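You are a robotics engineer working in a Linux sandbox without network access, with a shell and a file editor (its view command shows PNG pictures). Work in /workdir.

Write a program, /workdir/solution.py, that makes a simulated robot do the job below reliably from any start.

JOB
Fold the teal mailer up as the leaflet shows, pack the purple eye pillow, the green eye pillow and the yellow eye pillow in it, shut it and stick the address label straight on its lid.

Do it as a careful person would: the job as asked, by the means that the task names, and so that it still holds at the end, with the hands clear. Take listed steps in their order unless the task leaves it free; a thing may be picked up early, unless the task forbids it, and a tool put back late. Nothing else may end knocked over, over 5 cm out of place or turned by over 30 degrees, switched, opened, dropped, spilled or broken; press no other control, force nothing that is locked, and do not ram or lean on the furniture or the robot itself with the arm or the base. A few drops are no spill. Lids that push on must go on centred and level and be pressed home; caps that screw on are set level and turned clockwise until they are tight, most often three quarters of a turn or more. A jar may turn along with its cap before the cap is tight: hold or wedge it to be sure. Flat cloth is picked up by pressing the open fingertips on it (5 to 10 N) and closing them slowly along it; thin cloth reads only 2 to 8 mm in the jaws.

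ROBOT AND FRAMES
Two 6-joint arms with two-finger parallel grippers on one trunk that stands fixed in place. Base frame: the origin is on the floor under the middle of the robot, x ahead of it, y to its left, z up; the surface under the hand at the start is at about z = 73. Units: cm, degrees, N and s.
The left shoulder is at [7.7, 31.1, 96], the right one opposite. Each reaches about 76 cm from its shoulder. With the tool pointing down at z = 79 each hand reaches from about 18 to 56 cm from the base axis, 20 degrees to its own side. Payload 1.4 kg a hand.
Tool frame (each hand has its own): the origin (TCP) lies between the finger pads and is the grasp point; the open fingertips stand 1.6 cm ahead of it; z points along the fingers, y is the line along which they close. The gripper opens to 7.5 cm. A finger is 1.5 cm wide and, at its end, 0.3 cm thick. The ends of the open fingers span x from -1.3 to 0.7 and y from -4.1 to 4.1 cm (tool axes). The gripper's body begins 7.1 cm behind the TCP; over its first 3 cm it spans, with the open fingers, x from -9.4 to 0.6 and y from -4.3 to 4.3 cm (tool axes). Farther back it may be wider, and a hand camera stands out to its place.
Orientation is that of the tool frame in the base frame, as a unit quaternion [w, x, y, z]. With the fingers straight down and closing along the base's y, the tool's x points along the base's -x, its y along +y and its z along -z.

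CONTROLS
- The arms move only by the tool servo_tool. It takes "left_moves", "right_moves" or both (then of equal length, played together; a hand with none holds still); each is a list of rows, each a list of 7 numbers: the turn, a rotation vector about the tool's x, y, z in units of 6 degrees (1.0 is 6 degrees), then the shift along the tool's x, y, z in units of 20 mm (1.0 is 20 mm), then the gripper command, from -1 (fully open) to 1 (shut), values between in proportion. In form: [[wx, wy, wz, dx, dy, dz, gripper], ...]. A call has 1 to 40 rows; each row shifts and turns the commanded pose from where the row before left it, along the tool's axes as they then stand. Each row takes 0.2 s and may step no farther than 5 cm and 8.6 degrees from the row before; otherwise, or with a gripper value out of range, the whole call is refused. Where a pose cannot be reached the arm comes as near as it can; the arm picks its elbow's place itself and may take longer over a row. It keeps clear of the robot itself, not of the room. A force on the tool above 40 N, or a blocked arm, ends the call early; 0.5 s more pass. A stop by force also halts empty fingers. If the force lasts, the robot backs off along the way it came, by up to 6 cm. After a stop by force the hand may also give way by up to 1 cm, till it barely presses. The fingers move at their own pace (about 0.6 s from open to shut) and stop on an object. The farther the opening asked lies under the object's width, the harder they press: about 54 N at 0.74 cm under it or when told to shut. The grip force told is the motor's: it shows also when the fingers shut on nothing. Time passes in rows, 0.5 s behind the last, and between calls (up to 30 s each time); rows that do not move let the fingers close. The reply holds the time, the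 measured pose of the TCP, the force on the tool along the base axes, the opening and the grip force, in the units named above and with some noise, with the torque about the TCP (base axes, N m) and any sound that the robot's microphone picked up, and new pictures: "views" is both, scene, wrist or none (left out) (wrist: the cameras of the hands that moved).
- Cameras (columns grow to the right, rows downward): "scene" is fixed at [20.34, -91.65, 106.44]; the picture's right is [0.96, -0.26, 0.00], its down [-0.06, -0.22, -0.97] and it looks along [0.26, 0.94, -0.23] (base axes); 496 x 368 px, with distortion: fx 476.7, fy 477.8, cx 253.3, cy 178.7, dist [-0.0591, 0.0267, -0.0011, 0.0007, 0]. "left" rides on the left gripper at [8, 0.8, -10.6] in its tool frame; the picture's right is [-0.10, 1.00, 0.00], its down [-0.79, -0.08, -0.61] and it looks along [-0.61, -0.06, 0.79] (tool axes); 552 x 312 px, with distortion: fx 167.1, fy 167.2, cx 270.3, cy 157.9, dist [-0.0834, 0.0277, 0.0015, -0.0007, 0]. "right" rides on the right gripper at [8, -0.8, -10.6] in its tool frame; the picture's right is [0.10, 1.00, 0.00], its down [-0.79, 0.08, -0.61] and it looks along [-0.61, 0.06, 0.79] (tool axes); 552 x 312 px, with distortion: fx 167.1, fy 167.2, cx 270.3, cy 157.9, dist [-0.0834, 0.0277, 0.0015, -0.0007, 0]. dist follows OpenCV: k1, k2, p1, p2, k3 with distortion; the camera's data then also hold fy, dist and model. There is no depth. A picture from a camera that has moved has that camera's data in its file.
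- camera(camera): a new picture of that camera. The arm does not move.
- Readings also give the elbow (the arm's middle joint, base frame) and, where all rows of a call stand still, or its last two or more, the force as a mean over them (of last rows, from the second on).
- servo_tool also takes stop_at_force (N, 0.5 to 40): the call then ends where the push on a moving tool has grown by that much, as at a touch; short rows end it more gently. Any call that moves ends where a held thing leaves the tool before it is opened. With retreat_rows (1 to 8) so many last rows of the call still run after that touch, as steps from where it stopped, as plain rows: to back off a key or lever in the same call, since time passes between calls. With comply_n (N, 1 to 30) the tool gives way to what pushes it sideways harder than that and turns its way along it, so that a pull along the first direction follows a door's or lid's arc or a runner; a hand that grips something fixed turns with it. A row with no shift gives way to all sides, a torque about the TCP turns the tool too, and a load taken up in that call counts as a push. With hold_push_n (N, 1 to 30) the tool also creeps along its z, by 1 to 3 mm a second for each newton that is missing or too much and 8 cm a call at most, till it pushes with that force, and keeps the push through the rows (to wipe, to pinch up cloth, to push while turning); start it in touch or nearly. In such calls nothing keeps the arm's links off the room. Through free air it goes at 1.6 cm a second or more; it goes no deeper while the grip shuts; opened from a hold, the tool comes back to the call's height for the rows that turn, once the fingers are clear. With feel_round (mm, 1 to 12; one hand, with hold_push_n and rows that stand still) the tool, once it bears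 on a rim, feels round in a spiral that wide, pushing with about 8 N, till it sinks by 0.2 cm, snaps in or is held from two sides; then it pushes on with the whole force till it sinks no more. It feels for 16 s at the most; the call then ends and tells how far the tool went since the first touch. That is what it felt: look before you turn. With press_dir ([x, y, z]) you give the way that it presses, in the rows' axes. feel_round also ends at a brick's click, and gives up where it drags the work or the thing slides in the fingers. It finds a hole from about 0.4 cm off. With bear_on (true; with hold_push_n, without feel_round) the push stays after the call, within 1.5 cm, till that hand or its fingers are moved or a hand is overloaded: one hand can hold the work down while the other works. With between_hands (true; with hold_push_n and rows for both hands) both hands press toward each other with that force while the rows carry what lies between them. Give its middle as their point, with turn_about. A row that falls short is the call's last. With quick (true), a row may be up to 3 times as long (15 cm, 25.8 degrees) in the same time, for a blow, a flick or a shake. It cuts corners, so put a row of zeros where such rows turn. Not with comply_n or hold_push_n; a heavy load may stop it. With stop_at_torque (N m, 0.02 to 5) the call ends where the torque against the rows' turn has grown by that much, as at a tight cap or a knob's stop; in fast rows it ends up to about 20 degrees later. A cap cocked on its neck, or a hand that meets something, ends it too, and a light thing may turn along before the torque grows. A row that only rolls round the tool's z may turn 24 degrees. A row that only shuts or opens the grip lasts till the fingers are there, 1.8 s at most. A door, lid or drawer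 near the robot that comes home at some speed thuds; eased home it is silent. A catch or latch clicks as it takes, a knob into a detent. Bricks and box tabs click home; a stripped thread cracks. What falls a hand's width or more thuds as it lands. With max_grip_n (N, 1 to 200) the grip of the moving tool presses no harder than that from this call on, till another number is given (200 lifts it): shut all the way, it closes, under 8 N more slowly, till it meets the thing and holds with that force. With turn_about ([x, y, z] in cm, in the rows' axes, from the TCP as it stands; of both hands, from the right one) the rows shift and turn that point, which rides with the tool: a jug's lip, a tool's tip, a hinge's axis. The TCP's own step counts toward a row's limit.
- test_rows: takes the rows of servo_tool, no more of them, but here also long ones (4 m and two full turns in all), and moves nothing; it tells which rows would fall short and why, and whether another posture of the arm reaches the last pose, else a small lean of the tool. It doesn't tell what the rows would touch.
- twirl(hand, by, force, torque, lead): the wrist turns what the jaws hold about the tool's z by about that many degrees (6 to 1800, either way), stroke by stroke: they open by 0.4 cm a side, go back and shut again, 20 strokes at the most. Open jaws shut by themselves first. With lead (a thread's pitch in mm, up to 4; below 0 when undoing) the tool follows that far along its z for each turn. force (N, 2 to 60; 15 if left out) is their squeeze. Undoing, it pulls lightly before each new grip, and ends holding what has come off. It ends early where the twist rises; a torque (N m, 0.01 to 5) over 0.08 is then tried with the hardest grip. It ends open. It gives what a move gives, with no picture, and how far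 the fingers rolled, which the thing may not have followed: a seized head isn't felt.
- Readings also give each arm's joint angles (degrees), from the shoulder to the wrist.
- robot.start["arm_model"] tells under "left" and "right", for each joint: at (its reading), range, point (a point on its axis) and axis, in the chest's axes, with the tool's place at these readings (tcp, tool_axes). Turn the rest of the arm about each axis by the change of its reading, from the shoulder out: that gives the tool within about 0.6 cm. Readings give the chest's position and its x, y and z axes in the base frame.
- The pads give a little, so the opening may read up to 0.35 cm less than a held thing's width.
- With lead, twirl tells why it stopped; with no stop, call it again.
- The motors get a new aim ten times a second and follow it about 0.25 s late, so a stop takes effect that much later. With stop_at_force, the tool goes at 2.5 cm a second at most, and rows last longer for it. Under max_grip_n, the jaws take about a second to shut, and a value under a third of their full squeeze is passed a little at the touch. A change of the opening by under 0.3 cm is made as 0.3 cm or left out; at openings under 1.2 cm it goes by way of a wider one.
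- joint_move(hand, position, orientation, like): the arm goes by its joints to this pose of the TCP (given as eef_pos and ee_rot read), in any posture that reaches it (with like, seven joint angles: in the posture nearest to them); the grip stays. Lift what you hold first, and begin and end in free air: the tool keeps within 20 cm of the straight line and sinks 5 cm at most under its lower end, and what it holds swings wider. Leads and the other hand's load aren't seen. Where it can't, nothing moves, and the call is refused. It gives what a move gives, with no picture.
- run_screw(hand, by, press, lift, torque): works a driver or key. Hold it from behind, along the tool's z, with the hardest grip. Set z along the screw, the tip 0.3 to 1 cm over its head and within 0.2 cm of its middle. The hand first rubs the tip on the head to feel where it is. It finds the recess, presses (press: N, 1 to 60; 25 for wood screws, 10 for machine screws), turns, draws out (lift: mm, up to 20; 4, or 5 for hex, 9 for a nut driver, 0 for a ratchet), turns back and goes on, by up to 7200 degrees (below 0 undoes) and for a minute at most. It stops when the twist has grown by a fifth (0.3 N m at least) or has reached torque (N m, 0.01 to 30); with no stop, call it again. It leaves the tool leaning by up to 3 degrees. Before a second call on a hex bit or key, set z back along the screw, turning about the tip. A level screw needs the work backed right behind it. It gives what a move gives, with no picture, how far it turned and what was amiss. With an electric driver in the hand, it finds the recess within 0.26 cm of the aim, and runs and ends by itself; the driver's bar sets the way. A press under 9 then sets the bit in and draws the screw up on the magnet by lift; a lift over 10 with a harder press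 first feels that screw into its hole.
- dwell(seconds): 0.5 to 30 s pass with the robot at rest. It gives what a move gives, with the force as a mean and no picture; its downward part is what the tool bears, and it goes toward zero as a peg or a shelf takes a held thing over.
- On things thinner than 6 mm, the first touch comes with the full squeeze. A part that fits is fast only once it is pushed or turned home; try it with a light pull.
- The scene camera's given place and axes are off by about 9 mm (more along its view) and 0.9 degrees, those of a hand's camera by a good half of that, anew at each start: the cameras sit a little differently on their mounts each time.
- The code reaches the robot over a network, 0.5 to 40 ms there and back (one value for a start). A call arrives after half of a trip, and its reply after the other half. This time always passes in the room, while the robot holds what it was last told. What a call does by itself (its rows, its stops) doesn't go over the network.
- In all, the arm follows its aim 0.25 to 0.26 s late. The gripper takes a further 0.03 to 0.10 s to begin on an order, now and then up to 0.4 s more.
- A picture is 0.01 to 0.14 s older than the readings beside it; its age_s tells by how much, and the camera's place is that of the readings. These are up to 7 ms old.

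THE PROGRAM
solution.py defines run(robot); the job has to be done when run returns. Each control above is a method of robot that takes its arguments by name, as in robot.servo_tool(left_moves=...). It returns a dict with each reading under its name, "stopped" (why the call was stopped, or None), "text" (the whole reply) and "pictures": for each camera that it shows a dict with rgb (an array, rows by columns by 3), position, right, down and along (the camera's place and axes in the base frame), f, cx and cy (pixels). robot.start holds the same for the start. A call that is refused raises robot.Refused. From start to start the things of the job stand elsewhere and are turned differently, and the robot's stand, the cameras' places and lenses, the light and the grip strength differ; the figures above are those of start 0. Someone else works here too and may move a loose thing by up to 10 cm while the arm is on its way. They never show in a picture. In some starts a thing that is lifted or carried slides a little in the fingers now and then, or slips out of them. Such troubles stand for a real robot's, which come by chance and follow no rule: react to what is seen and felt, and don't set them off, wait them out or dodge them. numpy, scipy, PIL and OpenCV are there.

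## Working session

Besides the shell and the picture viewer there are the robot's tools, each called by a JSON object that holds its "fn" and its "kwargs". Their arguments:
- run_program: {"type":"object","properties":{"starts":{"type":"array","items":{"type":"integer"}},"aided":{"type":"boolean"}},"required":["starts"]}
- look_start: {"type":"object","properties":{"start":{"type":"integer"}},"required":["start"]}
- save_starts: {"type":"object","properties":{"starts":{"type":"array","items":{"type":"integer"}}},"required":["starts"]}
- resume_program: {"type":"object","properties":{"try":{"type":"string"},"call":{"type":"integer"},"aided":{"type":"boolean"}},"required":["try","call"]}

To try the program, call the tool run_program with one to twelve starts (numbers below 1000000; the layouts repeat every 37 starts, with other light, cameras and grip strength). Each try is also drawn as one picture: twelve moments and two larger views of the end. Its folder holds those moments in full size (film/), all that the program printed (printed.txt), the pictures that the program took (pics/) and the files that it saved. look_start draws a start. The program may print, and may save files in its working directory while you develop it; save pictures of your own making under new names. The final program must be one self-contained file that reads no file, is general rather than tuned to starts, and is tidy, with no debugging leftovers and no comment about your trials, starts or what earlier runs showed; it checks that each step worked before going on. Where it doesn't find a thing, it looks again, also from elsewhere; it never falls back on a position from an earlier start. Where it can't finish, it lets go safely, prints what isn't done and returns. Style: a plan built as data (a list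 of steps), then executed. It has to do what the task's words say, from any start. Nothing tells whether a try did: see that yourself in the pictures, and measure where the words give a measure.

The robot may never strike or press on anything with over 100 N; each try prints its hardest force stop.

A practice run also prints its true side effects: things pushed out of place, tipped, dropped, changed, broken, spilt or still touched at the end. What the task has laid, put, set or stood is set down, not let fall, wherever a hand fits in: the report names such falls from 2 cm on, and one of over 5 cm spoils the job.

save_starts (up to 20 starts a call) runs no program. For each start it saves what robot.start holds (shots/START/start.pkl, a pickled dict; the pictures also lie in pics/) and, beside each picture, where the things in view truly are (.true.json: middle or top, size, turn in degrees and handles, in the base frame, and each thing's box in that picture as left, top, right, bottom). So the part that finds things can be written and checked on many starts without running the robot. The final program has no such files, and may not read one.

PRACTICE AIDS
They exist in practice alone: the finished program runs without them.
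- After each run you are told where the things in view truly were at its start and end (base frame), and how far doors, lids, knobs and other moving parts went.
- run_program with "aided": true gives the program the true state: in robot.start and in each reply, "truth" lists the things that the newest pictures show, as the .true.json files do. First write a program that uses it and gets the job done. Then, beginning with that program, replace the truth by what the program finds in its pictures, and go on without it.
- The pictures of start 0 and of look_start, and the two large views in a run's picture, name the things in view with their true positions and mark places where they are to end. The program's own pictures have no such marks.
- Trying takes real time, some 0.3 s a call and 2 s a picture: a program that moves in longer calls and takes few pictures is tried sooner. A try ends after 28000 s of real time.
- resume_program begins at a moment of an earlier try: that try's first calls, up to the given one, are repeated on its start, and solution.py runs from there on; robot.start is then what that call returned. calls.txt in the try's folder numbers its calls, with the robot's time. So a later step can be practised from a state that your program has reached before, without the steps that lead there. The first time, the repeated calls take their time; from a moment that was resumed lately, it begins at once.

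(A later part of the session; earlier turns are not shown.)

```bash
cd /workdir && cat ops.py
```

```text
import itertools
from flat import *
from lay import blocks
from box import *
N={'left':'L','right':'R'}
DOWN=np.diag([-1.,1,-1])
def ramp(x,*pairs): return np.interp(x,pairs[::2],pairs[1::2])
def crease(a,length,rest=0): return length/21*.5*np.clip(a-rest,0,.33*a+10.7)
def hover(w,up):
    """above w, with the fingers nearer to plumb"""
    z=w.R[:,2]; ax=cross(z,-EZ); return w.but(d=up*EZ,R=rv(ax*.4)@w.R,F=O3,T=O3,card=None)
class Job:
    def __init__(s,robot):
        s.b=b=Bot(robot); s.mock=b.mock; s.tag=''; s.seen=''
        if s.mock: b.watch=s.watch
        if 'box' not in b.mem:
            cal30(b); m=b.truth['teal mailer']; b.mem['box']=Box(m['centre'],m['yaw']+90)
            b.mem['blocks']=blocks(robot.start['truth'])
        s.box=b.mem['box']; s.blocks=b.mem['blocks']
    def watch(s,h,Q,w):
        b=s.b; o=OTHER[h]
        if w.card: s.box.a.update(w.card); Q=Q[-1:]
        t=worst({k:v for k,v in gaps(b.arm[h],Q,w.o,b.arm[o].balls(b.qw[o],b.way[o].o),s.standing(),w.joint,s.blocks).items() if k[0]!='q'})
        if t and t!=s.seen: print(s.tag,h,w.p.round(),{k:round(v) for k,v in (w.card or {}).items()},t)
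        s.seen=t
    def see(s,tag,cams=('scene',),hands=(),**expect):
        s.box.a.update(expect); s.tag=tag
        if s.mock: return
        s.b.state(tag,cams,hands); t=s.b.truth
        if 'teal mailer' in t and not getattr(s,'frozen',0):
            m=t['teal mailer']; s.box.c[:2]=m['centre'][:2]; s.box.yaw=m['yaw']+90
        for n,k in TRUE.items():
            if k in t: s.box.a[n]=t[k]['now']
        s.b.save()
    def ori(s,tilt=0,lean=0,roll=0):
        """fingers down; the wrist tilts along u and leans along v, and all that is turned by roll"""
        return rot(EZ,s.box.yaw+roll)@rot(EX,-lean)@rot(EY,tilt)@DOWN
    def route(s,h,q1,o):
        """joint angles that lead round the card, the things on the table and the other arm"""
        b=s.b; arm=b.arm[h]; g=OTHER[h]; q0=b.qw[h]; other=arm_balls=b.arm[g].balls(b.qw[g],b.way[g].o); card=s.standing(); tree=cKDTree(np.vstack(list(card.values()))) if card else None
        def room(Q):
            C,r,n=arm.balls(Q,o); D=[C[...,2]-r-74.,np.hypot(np.maximum(C[...,0]-16.5,0),np.maximum(C[...,2]-83.4,0))-r-1.5+9*(n>4),(np.linalg.norm(C[:,:,None]-other[0],axis=-1)-other[1]).min(-1)-r-1.5]
            D+=[k.distance(C)-r for k in s.blocks.values()]+([tree.query(C)[0]-r] if tree else []); return np.min(D,0).min(-1)
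        ends=room(np.array([q0,q1])); tcp=arm.true(np.array([q0,q1]))[0]
        def short(*qs):
            Q=np.vstack([np.linspace(a,c,int(np.abs(c-a).max()/3)+2) for a,c in zip(qs,qs[1:])]); d=np.linalg.norm(arm.true(Q)[0][:,None]-tcp,axis=-1)
            return (np.minimum((ends-.3+.2*d).min(1),2.5)-room(Q)).max()
        rng=np.random.default_rng(0); best=short(q0,q1),[]
        for i in range(160):
            if best[0]<=0: break
            via=[]
            for t in([rng.uniform(.2,.8)] if i%2 else(.1,.9)):
                p,R=arm.true(q0+t*(q1-q0)); via.append(arm.solve(p+(A(-4,3*SIDE[h],6)+rng.normal(size=3)*5)*min(.4+i/30,1.5),R))
            if arm.margin(np.array(via)).min()>3: best=min(best,(short(q0,*via,q1),via),key=lambda e:e[0])
        if best[0]>0: log('  route short by',best[0]); s.mock and print(s.tag,'route short',best[0])
        return best[1]
    def go(s,**k):
        for h,ws in k.items():
            for w in ws if isinstance(ws,list) else [ws]:
                arm=s.b.arm[h]; via=s.route(h,arm.nearest(w.point(),w.R,w.at),max(w.o or 0,s.b.way[h].o))
                s.b.move(**{h:[W(*arm.true(q),w.o,joint=True) for q in via]+[w.but(joint=True)]},speed=24,turn=45)
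    def home(s,*hands): s.go(**{h:W(A(31,SIDE[h]*33,93),DOWN) for h in hands})
    def lift(s,h,d):
        s.b.move(**{h:[s.b.way[h].but(F=O3,T=O3),s.b.way[h].but(d=d,F=O3,T=O3)]},speed=14)
    def pin(s,h,u,v,R,o=0,F=20):
        w=W(s.box.P(u,v,.3),R,o,tip()); s.go(**{h:w.but(d=12*EZ)})
        s.b.move(**{h:[w.but(d=1.2*EZ),w.but(d=.6*EZ),w,w.but(F=-F*EZ)]},speed=15)
    def prise(s,h,Hf,outf,length,R0,turns=(45,),hold=3):
        """raise a flat panel: one finger on the crease, the other on the edge"""
        b=s.b; o=min(7.5,length+1.3); x=-.2+.7*np.clip(-R0[2,0]*8,-1,1); R0=s.box.M.T@R0
        for attempt in range(3):
            H=s.box.P(*Hf); out=s.box.D(*outf); axis=cross(out,EZ); R=rot(axis,-np.degrees(.3/o))@s.box.M@R0; k=np.sign(R[:,1]@out); B=lambda o:tip(-k*(o/2+.15),x)
            w=W(H-out*(o-length-.6+.15)+.1*EZ,R,o,B(o))
            if not attempt: s.go(**{h:w.but(d=12*EZ)})
            b.move(**{h:[w.but(d=2*EZ),w.but(d=1*EZ)]},speed=15); b.settle(h,.2)
            b.move(**{h:[w,w.but(F=-13*EZ,T=-axis*.3)]},speed=4,hold=1); p=H-out*.15+.1*EZ
            for n,turn in enumerate(turns):
                b.move(**{h:W(p,R,0,B(length-.1),-13*EZ,-axis*.3*(n==0))},hold=8,max_grip_n=8)
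                got=length-.2 if s.mock else b.last[h+'_opening']; p=b.point(h,B(got)); log('  pinch',got,length,p-H)
                if got<length-1.5: break
                if s.mock: b.r.o[h]=got
                b.move(**{h:W(p,rot(axis,14)@R,0,B(got),-14*EZ)},turn=20)
                if not s.mock and b.last[h+'_opening']<got-.8: log('  slipped'); break
                b.move(**{h:W(p,rot(axis,turn)@R,0,B(got),-14*EZ)},turn=20); b.wait(hold)
                if not s.mock and b.last[h+'_opening']<got-1.5: log('  slipped'); break
                p=p-out*.3; b.move(**{h:W(p,b.way[h].R,7.5,B(7.5),-4*EZ)},hold=1,max_grip_n=200)
                b.move(**{h:[W(p,R,7.5,B(7.5),-4*EZ)]+[W(p,R,7.5,B(7.5),-12*EZ)]*(n<len(turns)-1)})
            else: s.lift(h,6*EZ); s.see('prised'); return
            b.move(**{h:b.way[h].but(d=2*EZ,F=O3,T=O3)}); b.move(**{h:w.but(d=4*EZ)},max_grip_n=200); s.see('again')
        raise RuntimeError('no prise')
    def room(s,h,ws,other=None,card=True):
        b=s.b; arm=b.arm[h]; g={}; keep=dict(s.box.a); o=OTHER[h]
        ob=b.arm[o].balls(b.arm[o].solve(other.point(),other.R),other.o) if other else None
        for w in ws:
            s.box.a.update(w.card or {})
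            for k,v in gaps(arm,arm.solve(w.point(),w.R),w.o,ob,s.standing() if card else None,False,s.blocks).items(): g[k]=min(g.get(k,9),v)
        s.box.a.update(keep); return g
    def standing(s): return {n:c for n,c in s.box.cloud().items() if c[:,2].max()>74}
    def choose(s,h,make,*choices,**kw):
        best=None
        for c in itertools.product(*choices):
            g=s.room(h,make(*c),**kw); m=min(g.values())
            if best is None or m>best[0]+.1: best=m,c,g
            if m>.2: break
        log('  choose',s.tag,best[1],worst(best[2])); return best[1]
    def touch(s,h,w):
        """how far under the point w the table is felt"""
        b=s.b; b.move(**{h:[w.but(d=1.3*EZ),w.but(d=.3*EZ),w.but(F=-3*EZ)]},speed=10,hold=1); d=(b.point(h,w.at)-w.p)[2]; log('  touch',d); return d*EZ
    def handle(s,h):
        """take the raised inner wall by its faces"""
        b=s.b; k=SIDE[h]; out=s.box.D(0,k); s.tag='handle'
        def make(up,tilt,u):
            w=W(s.box.P(u,k*17.9,.15)+3*(out*cosd(up)+EZ*sind(up)),s.ori(tilt,k*(90-up)),3.6,tip()); return [w.but(d=4*out),w]
        a,w=make(*s.choose(h,make,(45,55),(-15,-25,0,-35,12,25),(0,-4.5,4.5),card=False)); s.go(**{h:a.but(d=9*EZ)})
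        b.move(**{h:[a,w]}); b.move(**{h:w.but(o=0)},hold=3,max_grip_n=200); s.see('handle',hands=[h])
    def shift(s,h,x,y):
        b=s.b; w=b.way[h]; r=rot(EZ,-s.box.yaw); t=A(x,y,73)
        b.move(**{h:w.but(p=t+r@(w.p-s.box.c),R=r@w.R)},speed=5,turn=12); s.box.c[:]=t; s.box.yaw=0; s.see('moved',hands=[h])
    def let_go(s,h):
        b=s.b; k=SIDE[h]; out=s.box.D(0,k); w=b.way[h].but(o=3.6,F=O3)
        b.move(**{h:w},hold=1); b.move(**{h:[w.but(d=4*out),w.but(d=4*out+9*EZ)]})
    def lid_at(s,a,rest=0,o=None,out=0,du=None):
        D=s.box.D; e=D(cosd(a),0,sind(a)); n=lambda a:D(sind(a),0,-cosd(a)); r=ramp(a,8,12,25,9,100,9,135,9.8); o=(.7 if a<60 else 2.5) if o is None else o
        z=D(ramp(a,10,-.2,40,-.25,70,-.3,90,-.3,115,-.12,145,-.1) if du is None else du,1,ramp(a,10,.4,25,.3,60,.25,90,.3,115,.35,145,.42))
        return W(s.box.P(6.65,ramp(a,8,10.5,25,8.6,70,8.6,100,8.9),.15)+r*e+.3*n(a)+out*unit(z),frame(-z,y=n(a-ramp(a,90,0,115,15))),o,tip(o/2+.15),-n(a)*crease(a,21,rest)/r,card={'back':a})
    def side_pin(s,h,u,tilt=-12):
        k=SIDE[h]; w=W(s.box.P(u,k*9.2,.3),s.ori(tilt,k*50),0,tip()); s.go(**{h:w.but(d=12*EZ)})
        s.b.move(**{h:[w.but(d=1.2*EZ),w.but(d=.6*EZ),w,w.but(F=-20*EZ)]},speed=15)
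    def fold_back(s):
        b=s.b; P=s.box.P; s.tag='back'; s.side_pin('right',-3.5)
        w=s.lid_at(3,o=3).but(p=P(19,16.7,.4),F=O3,card=None); s.go(left=w.but(d=10*EZ))
        b.move(left=[w,w.but(p=P(19,11,.4))],speed=6)
        b.move(left=s.lid_at(8),hold=3)
        b.move(left=[s.lid_at(a) for a in(16,25,35,45,55)],speed=6)
        b.move(left=[s.lid_at(a) for a in range(66,147,10)],speed=8); s.see('over',('scene',),HANDS)
        b.move(left=[s.lid_at(x,rest=70) for x in (115,100,85,70)],speed=8); s.off_lid(68); s.lift('right',12*EZ); s.see('back',back=69)
    def round_lid(s,a):
        """open fingers on either side of the lid, and clear of its wing"""
        w=s.lid_at(a,180,0,du=0); w=w.but(o=6,at=tip(1.1),card=None); return [w.but(d=s.box.D(0,8,2.4)),w]
    def off_lid(s,a): far,w=s.round_lid(a); s.b.move(left=w,hold=1); s.b.move(left=far)
    def on_lid(s,a): far,w=s.round_lid(a); s.go(left=far); s.b.move(left=w)
    def carry(s,x,y):
        b=s.b; s.tag='carry'; s.on_lid(80); w=s.lid_at(81,180,0,du=0); b.move(left=w.but(o=2.5,at=tip(.9))); b.move(left=w,hold=2,max_grip_n=200); s.lift('right',12*EZ); s.see('held',hands=['left']); s.shift('left',x,y); s.off_lid(80); s.see('set')
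    def wall_at(s,a,rest=0,F=0,out=0):
        """shut fingers behind the lid, later behind the back wall itself"""
        D=s.box.D; r=ramp(a,80,10,90,9.5,102,8,115,5.3); n=D(sind(a),0,-cosd(a))
        return W(s.box.P(6.65,ramp(a,80,9,102,8)+out,.15)+r*D(cosd(a),0,sind(a))+.45*n,s.ori(ramp(a,80,62,115,40,140,20),ramp(a,60,12,75,5,115,-15,140,-10),ramp(a,80,75,140,62)),0,tip(),-n*(F+crease(a,21,rest)/r),card={'back':a})
    def behind(s,a):
        w=s.wall_at(a,180).but(card=None); far=s.wall_at(a,180,out=8).but(card=None); return [far,w]
    def press_back(s):
        b=s.b; s.tag='press'; s.pin('right',-5.2,-14.8,s.ori(5,-35),F=22); way=s.behind(59); s.go(left=way[0])
        b.move(left=way[1:]+[s.wall_at(a,72) for a in range(70,141,10)],speed=8); s.see('140',('scene','left'),HANDS)
        for a,F in((148,5),(152,11),(156,16)): b.move(left=s.wall_at(a,0,F),speed=4); s.see(str(a),('scene','left'),hands=['left'])
        b.move(left=[s.wall_at(a,90) for a in range(145,75,-13)]+s.behind(72)[::-1],speed=9); s.see('pressed',back=80)
    def tap(s):
        b=s.b; s.tag='tap'; s.on_lid(73); b.move(left=[s.lid_at(a,75,6,du=0) for a in(88,100,85)]); s.off_lid(79); s.see('tapped',back=80)
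    def tab_at(s,a,o=0,out=0,toe=30):
        Ra=s.box.M@rot(EY,a); e=-Ra[:,0]; d=Ra@A(0,cosd(toe),sind(toe)); psi=ramp(a,0,0,20,12,45,25,70,33)
        return W(s.box.P(-6.65,10.5+out,.15)+3.6*e+2.2*d,frame(-(d*cosd(psi)+e*sind(psi)),y=Ra@A(0,sind(toe),-cosd(toe))),o,tip(),Ra[:,2]*crease(a,21)/3.4*(o==0),card={'front':a})
    def front(s):
        b=s.b; P=s.box.P; s.tag='front'
        s.prise('left',(-9.5,10.5),(0,1),6.02,s.ori(0),(40,),2); s.box.a['fearL']=13
        s.go(left=s.tab_at(0,2.2,5).but(d=7*EZ)); s.pin('right',0.5,-6,s.ori(-22,-25),F=24)
        b.move(left=[s.tab_at(0,2.2,5),s.tab_at(0,2.2)]); b.move(left=s.tab_at(0),hold=4,max_grip_n=15); s.see('tab',hands=HANDS)
        b.move(left=[s.tab_at(a) for a in range(10,71,10)],speed=5); b.wait(3); s.see('raised',hands=HANDS)
        b.move(left=[s.tab_at(35).but(F=O3)]); b.move(left=[s.tab_at(35,3),s.tab_at(35,3,5).but(d=1.5*EZ)],max_grip_n=200); s.see('let go')
        b.move(left=hover(b.way['left'],9),speed=14); s.box.a.update(front=33)
    def clamp(s,h,v):
        """stand on the base behind the front wall and shut: the wall comes upright between the fingers"""
        b=s.b; k=SIDE[h]; s.tag='clamp'
        def at(o,F=14,u=-6.1): return W(s.box.P(u,k*v,.3),s.ori(-20,-k*2*(o<1),-k*90),o,tip(k*o/2),-F*EZ)
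        w=at(7.5,0,-5.9); s.go(**{h:w.but(d=12*EZ)}); b.move(**{h:[w.but(d=4.5*EZ),w.but(d=1*EZ),w,w.but(F=-14*EZ)]},speed=14)
        b.move(**{h:[at(o) for o in np.linspace(6.8,1.9,8)]+[at(0,20,-6.65)]},hold=4,max_grip_n=200); s.accept(h); s.see('clamped',hands=[h],front=86)
    def ear_at(s,h,j,e,rest=0,r=4.3,z=3.3):
        k=SIDE[h]; n=('bear' if j>0 else 'fear')+N[h]; R,t=s.box.frames(**{n:e})[n]
        ori=s.ori(ramp(e,-20,8,10,0,60,-25,100,-35,150,-42),k*ramp(e,0,50,100,32,165,22),k*ramp(e,20,0,60,15)) if j>0 else s.ori(ramp(e,100,0,150,10),k*ramp(e,100,20,150,30),k*30)
        return W(t+R@A(j*(6.65+z),k*(10.5+r),ramp(e,-26,-1.7,0,-1.15,60,-.7)),ori,0,tip(),R[:,2]*crease(e,6,rest)/r,card={n:e})
    def ear(s,h,j):
        b=s.b; s.tag='ear'; n=('bear' if j>0 else 'fear')+N[h]; k=SIDE[h]; top=165 if j>0 else 152
        w=s.ear_at(h,j,-26).but(card=None,F=O3); far=w.but(d=s.box.D(0,k*4.5,1.5) if j>0 else 5*EZ); s.go(**{h:hover(far,7 if j>0 else 3)})
        b.move(**{h:[far,w]+[s.ear_at(h,j,e) for e in np.linspace(-10,top,13)]},speed=7); s.see('ear over',hands=[h])
        s.lift(h,s.box.D(-j*1.5,0,7)); s.see('ear',**{n:88})
    def accept(s,h): b=s.b; w=b.way[h]; d=b.point(h,w.at)-w.p; b.move(**{h:w.but(d=d*A(1,1,0))})
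    def pitched(s,w,a):
        c=s.box.P(6.65,0); r=rot(s.box.D(0,1),a); return w.but(p=c+r@(w.p-c),R=r@w.R,F=-1.5*EZ)
    def roll_at(s,h,a,B,d,lean,o=None,u=1.5):
        """the inner finger on the inner wall, d from its crease; with no opening given, the outer finger bears the outer wall"""
        k=SIDE[h]; e=lambda a:A(cosd(a),sind(a)); t=ramp(B,0,0,40,9,100,16,150,25,180,70); g=a+B; n=e(g+90)
        arm=6.53*e(a)+.68*e(a+t)+d*e(g); p=A(10.8,.15)+arm-.33*n; F=n*crease(a,13)/max(arm@e(g),8)
        if a>80: F=A(ramp(g,140,-1.5,180,-2,255,-1),min(n[1]*(crease(B-t,13)/d+.7),-.5))
        if o is None: o=max((.15-(p-A(10.8,.15))@e(a-90))/(e(-lean)@e(a-90))-.15,.9)
        return W(s.box.P(u,k*p[0],p[1]),s.ori(ramp(g,205,-33,255,-42),k*lean),o,tip(-k*(o/2+.15)),s.box.D(0,k*F[0],F[1]),card={'outer'+N[h]:a,'top'+N[h]:t,'inner'+N[h]:B-t})
    def tipped(s,h,a):
        """the holding hand's pose with the far side of the box raised by a degrees"""
        w=s.b.way[h]; k=SIDE[h]; c=s.box.P(0,k*10.8); r=rot(s.box.D(-k,0),a); return w.but(p=c+r@(w.p-c),R=r@w.R,F=-3*EZ)
    def roll(s,h,scoop=False):
        b=s.b; P=s.box.P; k=SIDE[h]; s.tag='roll'; at=lambda *a:s.roll_at(h,*a); C=('scene',); g=OTHER[h]; held=b.way[g]
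        w=W(P(0,k*25.7,.8),s.ori(-33,k*(50 if scoop else 36)),0,tip()); s.go(**{h:hover(w,9)})
        if scoop: b.move(**{g:[held.but(F=-3*EZ),s.tipped(g,7)]},turn=15)
        b.move(**{h:[w,w.but(p=P(0,k*22.6,.8))]}); s.see('under',hands=HANDS)
        b.move(**{g:[held.but(F=-3*EZ),held],h:[at(10,12,4.8,48,0),at(14,14,4.8,50,0)]},turn=15)
        b.move(**{h:[at(25,19,4.8,50,0),at(40,24,4.8,50,0),at(54,31,4.8,50,4),at(70,45,4.8,50,7.5)]},speed=8); s.see('up',C,hands=[h])
        b.move(**{h:[at(84,62,4.8,50),at(91,85,4.8,36)]},speed=5); s.see('level',C,hands=[h])
        b.move(**{h:[at(91,115,4.8,20)]},speed=5); s.see('205',C,hands=[h])
        b.move(**{h:[at(91,145,4.6,8)]},speed=5); s.see('235',C,hands=[h])
        s.latch(h)
    def latch(s,h):
        b=s.b; P=s.box.P; k=SIDE[h]; C=('scene',); n=b.clicks; at=lambda o,z:W(P(1.9,k*11,z),s.ori(-44),o,tip(k*o/2))
        b.move(**{h:[at(2.6,3.2),at(1.7,3.5),at(0,3.8).but(p=P(1.9,k*10.5,3.8))]},hold=4,max_grip_n=35,speed=2); s.see('shut',C,hands=[h])
        w=W(P(-4.3,k*10.46,7.2),s.ori(-47),1.3,A(.6,0,-7.1)); b.move(**{h:[b.way[h].but(o=1.3)]},hold=1); b.move(**{h:w},speed=4); s.see('eased',C,hands=[h]); w=w.but(o=0,F=-20*EZ)
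        for i in range(3):
            if b.clicks>n or s.mock: break
            b.move(**{h:[w.but(o=b.way[h].o)]},hold=1); b.move(**{h:w.but(o=1.3)},hold=2); s.see('eased',C,hands=[h])
            if b.clicks==n: b.move(**{h:w},hold=4); s.see('shut',C,hands=[h])
        b.move(**{h:w.but(d=.8*EZ,o=b.way[h].o,F=O3)}); b.move(**{h:w.but(d=.8*EZ,o=2.5,F=O3)},hold=2,max_grip_n=200); s.see('open',C,hands=[h])
    def hold_wall(s,h):
        b=s.b; w=W(s.box.P(1.5,SIDE[h]*10.46,1.0),s.ori(-38),2.5,tip()); b.move(**{h:[w.but(d=1*EZ),w]}); b.move(**{h:w.but(o=0,F=-8*EZ)},hold=3,max_grip_n=200); s.see('held',hands=[h])
    def both_ears(s,h,a):
        """pinch the tips of both ears and draw them down to the base: that holds both walls upright"""
        b=s.b; k=SIDE[h]; s.tag='ears'
        def at(a,o=0,F=0,dv=0): return W(s.box.on('bear'+N[h],7.85,k*15.6,back=a,**{'bear'+N[h]:90})+s.box.D(0,k*dv),s.ori(ramp(a,70,-52,91,-40)),o,tip(),-F*EZ,card={'back':a})
        w=at(a,5,dv=.5); s.go(**{h:w.but(d=s.box.D(-2,0,9))}); b.move(**{h:[w.but(d=s.box.D(-1,0,4)),w]}); b.settle(h,.2); s.see('round',('scene',h),[h])
        b.move(**{h:at(a,1.3)},hold=2); b.move(**{h:at(a)},hold=6,max_grip_n=8); s.see('pinched',hands=[h])
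        for x in np.linspace(a,91,4)[1:]: b.move(**{h:at(x,F=4)},speed=3,hold=1); s.see('drawn',hands=[h])
        b.move(**{h:at(91,F=18).but(d=-.4*EZ)},speed=3,hold=1); s.see('down',hands=[h])
        b.move(**{h:b.way[h].but()},hold=3,max_grip_n=200); s.see('tight',('scene',h),[h],back=91)
    def wing_back(s,h):
        """the wing that was raised for the finger is pushed flat again, out of the side wall's way"""
        b=s.b; k=SIDE[h]; n='wing'+N[h]; s.tag='wing'
        def at(a): return W(s.box.on(n,20,k*13.7,.6,**{n:a}),s.ori(-40,k*25),0,tip(x=-.9),card={n:a})
        w=at(48).but(card=None); s.go(**{h:w.but(d=s.box.D(-2,k*2,2))}); b.move(**{h:[w,at(10),at(-15),at(-45)]},speed=6); s.see('wing over',hands=[h]); b.move(**{h:[at(0),w.but(d=s.box.D(-1,k*2))]}); s.see('wing',**{n:0})
    def off_wall(s,h):
        b=s.b; w=b.way[h].but(o=2.5,F=O3); b.move(**{h:b.way[h].but(F=O3)}); b.move(**{h:w},hold=1,max_grip_n=200); b.move(**{h:w.but(d=s.box.D(-4,0,9))},speed=14)
    def pack(s,c,yaw,v):
        b=s.b; h='left'; s.tag='pack'; k=np.sign(v); at=tip(x=-.2)
        def make(lean,twist,tilt,flip): w=W(A(c[0],c[1],73.35+3*abs(sind(lean))),rot(EZ,yaw+90+flip+twist-s.box.yaw)@s.ori(tilt,lean),7.5,at); return [w,w.but(d=4*EZ)]
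        keep=dict(s.blocks); [s.blocks.pop(n) for n in keep if n.startswith('pillow') and np.linalg.norm(keep[n].c[:2]-c[:2])<6]
        ch=s.choose(h,make,(0,8,-8),(0,15,-15),(-24,-35),(0,180)); w,_=make(*ch); up=w.but(d=8*EZ); via=W(s.box.P(-3,17,12),s.ori(-24),None,at)
        s.go(left=up); s.see('over',('left',)); b.move(left=[w.but(d=2*EZ),w]); b.settle(h,.2)
        b.move(left=w.but(o=0),hold=6,max_grip_n=12); s.see('gripped',('scene','left'),[h]); b.move(left=up.but(o=0),speed=14); s.see('lifted',('scene','left'),[h])
        if s.mock: b.r.o[h]=5.3
        put=W(s.box.P(.4,v,.75+.5*abs(k)),s.ori(ch[2],-k*11),0,at); over=put.but(d=s.box.D(-1.5,-k*1.5,9))
        s.go(left=over); b.move(left=[put.but(d=s.box.D(0,-k*1,6.5)),put.but(d=s.box.D(0,-k*.6,3)),put],speed=8); s.see('in',('scene','left'),[h])
        b.move(left=put.but(o=6.3),hold=2); b.move(left=over.but(o=6.3),max_grip_n=200); s.see('packed',('left',),[h])
        if not s.mock: log([(t['centre'],t['yaw'],t['tilt']) for t in b.pillows])
    def grip(s,h,n,u,v,psi,o,lift=0,up=1,**card):
        """fingers from the side on both faces of a panel of the lid; lift: how far the front finger stands off"""
        k=SIDE[h]; R,t=s.box.frames(**card)[n]; return W(t+R@A(u,k*v,lift),R@frame((-sind(psi),-k*cosd(psi),0),x=-EX*up),o,tip(),card=card)
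    def slide(s,h,x,y):
        b=s.b; s.tag='slide'; w=W(s.box.P(-1,SIDE[h]*10.46,3),s.ori(-42),2.6,tip()); s.go(**{h:w.but(d=s.box.D(-1.5,0,6))}); b.move(**{h:w}); b.move(**{h:w.but(o=0)},hold=3,max_grip_n=200)
        s.shift(h,x,y); b.move(**{h:b.way[h].but(F=-10*EZ)})
    def fold_tuck(s):
        b=s.b; s.tag='tuck'; h='left'
        def at(a,o=0,v=6.8): return s.grip(h,'tuck',29.3,v,15,o,up=-1,tuck=a).but(T=s.box.D(0,-1)*crease(a,19)/100*(o==0))
        s.go(left=at(0,3,12)); b.move(left=at(0,3)); b.settle(h,.2); b.move(left=at(0),hold=4,max_grip_n=200)
        b.move(left=[at(a) for a in(15,30,45,60,75,90,104)],turn=25); s.see('104',hands=[h]); s.check_room('right')
        b.move(left=[at(a) for a in(85,70)]+[at(52).but(T=O3)]); b.move(left=[at(52,2.5),at(52,2.5,13)]); s.see('tuck',tuck=52)
    def side(s,h,lid,w,v):
        """one finger behind the lid, the other w in front of it"""
        return s.grip(h,'lid',20.6+(h=='right'),v,15+2*(h=='right'),w+.8,w/2-.4,lid=lid,**{'wing'+N[h]:max(50,np.degrees(np.arctan2(w,v-9.7)))})
    def lid_grip(s,h,a,share=1.,other=None):
        """the lid between the fingers, with its hinge pressed down"""
        w=s.grip(h,'lid',20.6+(h=='right'),6.6,15+2*(h=='right'),0,.15,lid=a); F=-5*EZ; T=cross(s.box.P(6.65,SIDE[h]*7,6.65)-w.p,F)+s.box.D(0,-1)*crease(a,19)
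        if other: F=F-other.F; T=T-cross(other.p-w.p,other.F)
        return w.but(F=F*share,T=T*share/100)
    def fold_wing(s,h,top=78,r=4.2):
        b=s.b; s.tag='wing'; n='wing'+N[h]; g=OTHER[h]; held=b.way[g]; go=lambda w,**k:b.move(**{h:w},**k); a=max(3,s.box.a[n]); rest=.48*top
        at=lambda a,o=0,v=11.8:s.grip(h,n,20.3,v,32,o,**{n:a}).but(T=SIDE[h]*EZ*-crease(a,12)/100*(o==0))
        s.go(**{h:at(a,3.5,17.5)}); go(at(a,3.5)); go(at(a),hold=4,max_grip_n=20); go([at(a) for a in np.linspace(15,top,5)],turn=25)
        go(at(rest).but(T=O3)); go([at(rest,2.5),at(rest,2.5,17)],max_grip_n=200); s.see('wing',**{n:rest})
        def at(a): r=ramp(a,40,2.7,90,3.7,120,4); return s.side(h,0,r*sind(a)+.15,9.7+r*cosd(a)+.15*sind(a)).but(F=s.box.D(0,-SIDE[h])*crease(a+4,12,rest)/r*sind(a))
        s.go(**{h:s.side(h,0,1.7,16.5)})
        for way in((rest,48,60,75,90,105,120,135,150,160),):
            ws=[at(a) for a in way]; b.move(**{h:ws,g:[held.but(F=held.F-w.F,T=held.T-cross(w.p-held.p,w.F)/100) for w in ws]},speed=5); s.see(str(way[-1]),hands=HANDS)
        b.move(**{h:s.lid_grip(h,0,0),g:held},hold=4); go(s.lid_grip(h,0,1.6*(h=='left')),max_grip_n=200); s.see('flat',hands=HANDS,**{n:175})
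        if not s.mock and not .4<b.last[h+'_opening']<1.1: raise RuntimeError('missed')
    def lower(s):
        b=s.b; s.tag='lower'; s.frozen=1; b.move(left=[s.lid_grip('left',a) for a in(0,10,20,30,45,58)],turn=20); s.see('low',hands=['left'])
    def off_side(s,h,a):
        free=lambda w,v:s.side(h,a,w,v).but(card=None); w=2 if a<60 else .9; s.b.move(**{h:free(w,6.6)},hold=1); s.b.move(**{h:[free(w,9),free(w,14)]},speed=5); s.see('off',hands=HANDS,**{'wing'+N[h]:90})
    def let_lid(s,h,a):
        b=s.b; free=lambda w,v:s.side(h,a,w,v).but(card=None); s.box.c[:2]=42.5,1; b.move(**{h:[s.lid_grip(h,a+8,.3),s.lid_grip(h,a,0)]},turn=20)
        b.move(**{h:free(2.2,6.8)},hold=1); s.see('opened',hands=[h]); b.move(**{h:[free(3.4,9.3),free(3.4,15)]},speed=5); s.frozen=0; s.see('off',**{'wing'+N[h]:95,'lid':a})
    def straddle(s,l,t,r,tilt,o=None,out=0,rest=(30,49)):
        """one finger on the tuck, r from its crease, and the other on the lid"""
        D=s.box.D; e=lambda a:D(-sind(a),0,cosd(a)); corner=s.box.P(6.65,0,6.66)+12.94*e(l); p=corner+r*e(l+t)-.15*e(l+t+90)+D(-out,0)
        z=D(-sind(tilt),0,-cosd(tilt)); y=cross(z,D(0,-1)); y=y*np.sign(y@D(1,0)); n=-e(l+90)
        if o is None: o=np.clip(((corner-p)@n+.15)/(y@n),0,7.5)
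        R=frame(z,x=D(0,-1)); k=np.sign(R[:,1]@y); f=crease(t,19,rest[1])/r; g=(crease(l,21,rest[0])-f*(r+12.94*cosd(t)))/(12.94*sind(t))
        return W(p,R@rot(EY,-10),o,tip(-k*o/2),f*e(l+t+90)+g*e(l+t),card=dict(lid=l,tuck=t))
    def shut(s):
        b=s.b; s.tag='shut'; D=s.box.D; l,t=s.box.a['lid'],s.box.a['tuck']; at=s.straddle
        stop=W(s.box.P(7.3,1,5.6),s.ori(35,-15,75),0,tip()); s.go(left=stop.but(d=D(1.5,0,2))); b.move(left=stop); b.settle('left'); s.frozen=1
        def both(*way,**k): b.move(left=[stop.but(F=-D(1,0)*max(w.F@D(1,0)-.3,0)) for w in way],right=list(way),**k)
        w=at(l,t,3.9,-20,7.5).but(F=O3); s.go(right=w.but(d=3*EZ)); b.move(right=w.but(d=.6*EZ)); b.settle('right'); s.see('ready',hands=HANDS)
        both(at(42,54,3.9,-20,7.5),at(50,60,3.9,-20,7.5),at(55,72,3.8,-20,7.5),speed=5); s.see('72',hands=HANDS)
        both(at(56,85,3.7,-22),at(56,100,3.6,-26),at(56,114,3.6,-30),speed=4); s.see('114',hands=HANDS)
        b.settle('left'); b.settle('right'); s.see('settled',hands=HANDS)
        both(at(63,112,3.6,-28),at(70,108,3.5,-26),speed=3); s.see('in',hands=HANDS)
        w=W(s.box.on('lid',22.5,0,-.15,lid=71),b.way['right'].R,6,b.way['right'].at*A(1,0,1)-A(0,3*np.sign(b.way['right'].at[1]),0),-2*EZ); b.move(left=stop,right=w); s.see('let',hands=HANDS)
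        b.move(right=[w.but(p=s.box.on('lid',22.5+d,0,-.15,lid=a),R=at(a,90,3,tilt).R,F=-F*EZ) for a,d,tilt,F in((80,.5,-15,3),(90,1.5,-5,5))],speed=4); s.see('down',hands=HANDS)
        b.move(right=b.way['right'].but(F=-15*EZ),hold=3); s.see('pressed',hands=['right']); s.lift('right',6*EZ); b.wait(5); s.frozen=0; s.see('shut',('scene','right'))
    def press_lid(s):
        b=s.b; w=W(s.box.P(-5,0,6.85),s.ori(-10),0,tip()); s.go(right=w.but(d=7*EZ)); b.move(right=[w.but(d=3*EZ),w],speed=4); s.see('down',hands=['right'])
        b.move(right=w.but(F=-15*EZ),hold=3); s.see('pressed',hands=['right']); s.lift('right',8*EZ); b.wait(5); s.see('shut',('scene','right'))
    def check_room(s,h):
        if s.mock: print(s.tag,'holder',worst(gaps(s.b.arm[h],s.b.qw[h],0,None,s.standing()),1.5))
    def pinch(s,p,az,dip,k,o=0):
        z=A(cosd(az)*cosd(dip),sind(az)*cosd(dip),-sind(dip)); return W(p,frame(z,y=k*EZ),o,tip())
    def take_label(s,c,az,al,dip,k):
        b=s.b; h='right'; s.tag='label'; R=rot(EZ,az); s.blocks.pop('label',0); s.blocks['feeder'].room=-.2
        w=s.pinch(A(*c)+R@A(-3.2,-np.sign(al)*min(abs(al)/40,1.7),0),az+al,dip,k,3); far=w.but(d=R@A(-4,0,0)); s.go(right=far); b.move(right=w); b.settle(h); s.see('at label',('scene',h),[h])
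        b.move(right=w.but(o=0),hold=4,max_grip_n=20); s.see('pinched',('scene',h),[h])
        b.move(right=w.but(o=0,d=R@A(-.5,0,2)),speed=3); s.see('up',('scene',h),[h]); log(b.truth.get('address label'))
        b.move(right=w.but(o=0,d=R@A(-2,0,7)),speed=6); s.see('up',('scene',h),[h]); log(b.truth.get('address label'))
    def stick(s,k):
        b=s.b; h='right'; s.tag='stick'; L=lambda u,v,z=0:s.box.on('lid',19.7-u,v,-.15-z); sl=90-s.box.a['lid']; v=-2
        def lab(): t=b.truth.get('address label'); t and log('   label',(np.array(t['centre'])-s.box.c)@s.box.M,t['yaw']+90-s.box.yaw,t['tilt'],t['foot_top_z'])
        def at(a,z=0,o=0): return s.pinch(L(4.5-7.7*cosd(a),v,7.7*sind(a)+z),s.box.yaw,np.clip(a-3,22,30)+sl,k,o)
        s.go(right=at(33,3)); b.settle(h); s.see('over',('scene',h),[h]); lab()
        b.move(right=[at(33),at(25),at(15)],speed=3); s.see('half',('scene',h),[h]); lab()
        b.move(right=[at(6)],speed=3); s.see('laid',('scene',h),[h]); lab()
        make=lambda *o:[W(L(2.8,v),s.ori(*o),0,tip())]; w,=make(*s.choose('left',make,(0,15,-15),(20,0,40),(-30,-60,-90,60),other=b.way[h])); s.go(left=w.but(d=4*EZ)); b.move(left=[w.but(d=EZ),w,w.but(F=-8*EZ)]); s.see('pinned',('scene','left'),HANDS); lab()
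        w=b.way[h].but(o=1.4,d=.5*EZ); b.move(right=w,hold=2); s.see('open',('scene',h),[h]); lab()
        b.move(right=w.but(d=s.box.D(-5,0,.5)),speed=3,max_grip_n=200); s.see('out',('scene','left'),[h]); lab(); s.lift(h,s.box.D(-2,-8,6))
        w=b.way['left']; b.move(left=w.but(p=L(-3.8,v)),speed=3); s.see('wiped',('scene','left'),['left']); lab(); s.lift('left',7*EZ); s.see('done',('scene','left')); lab()
```

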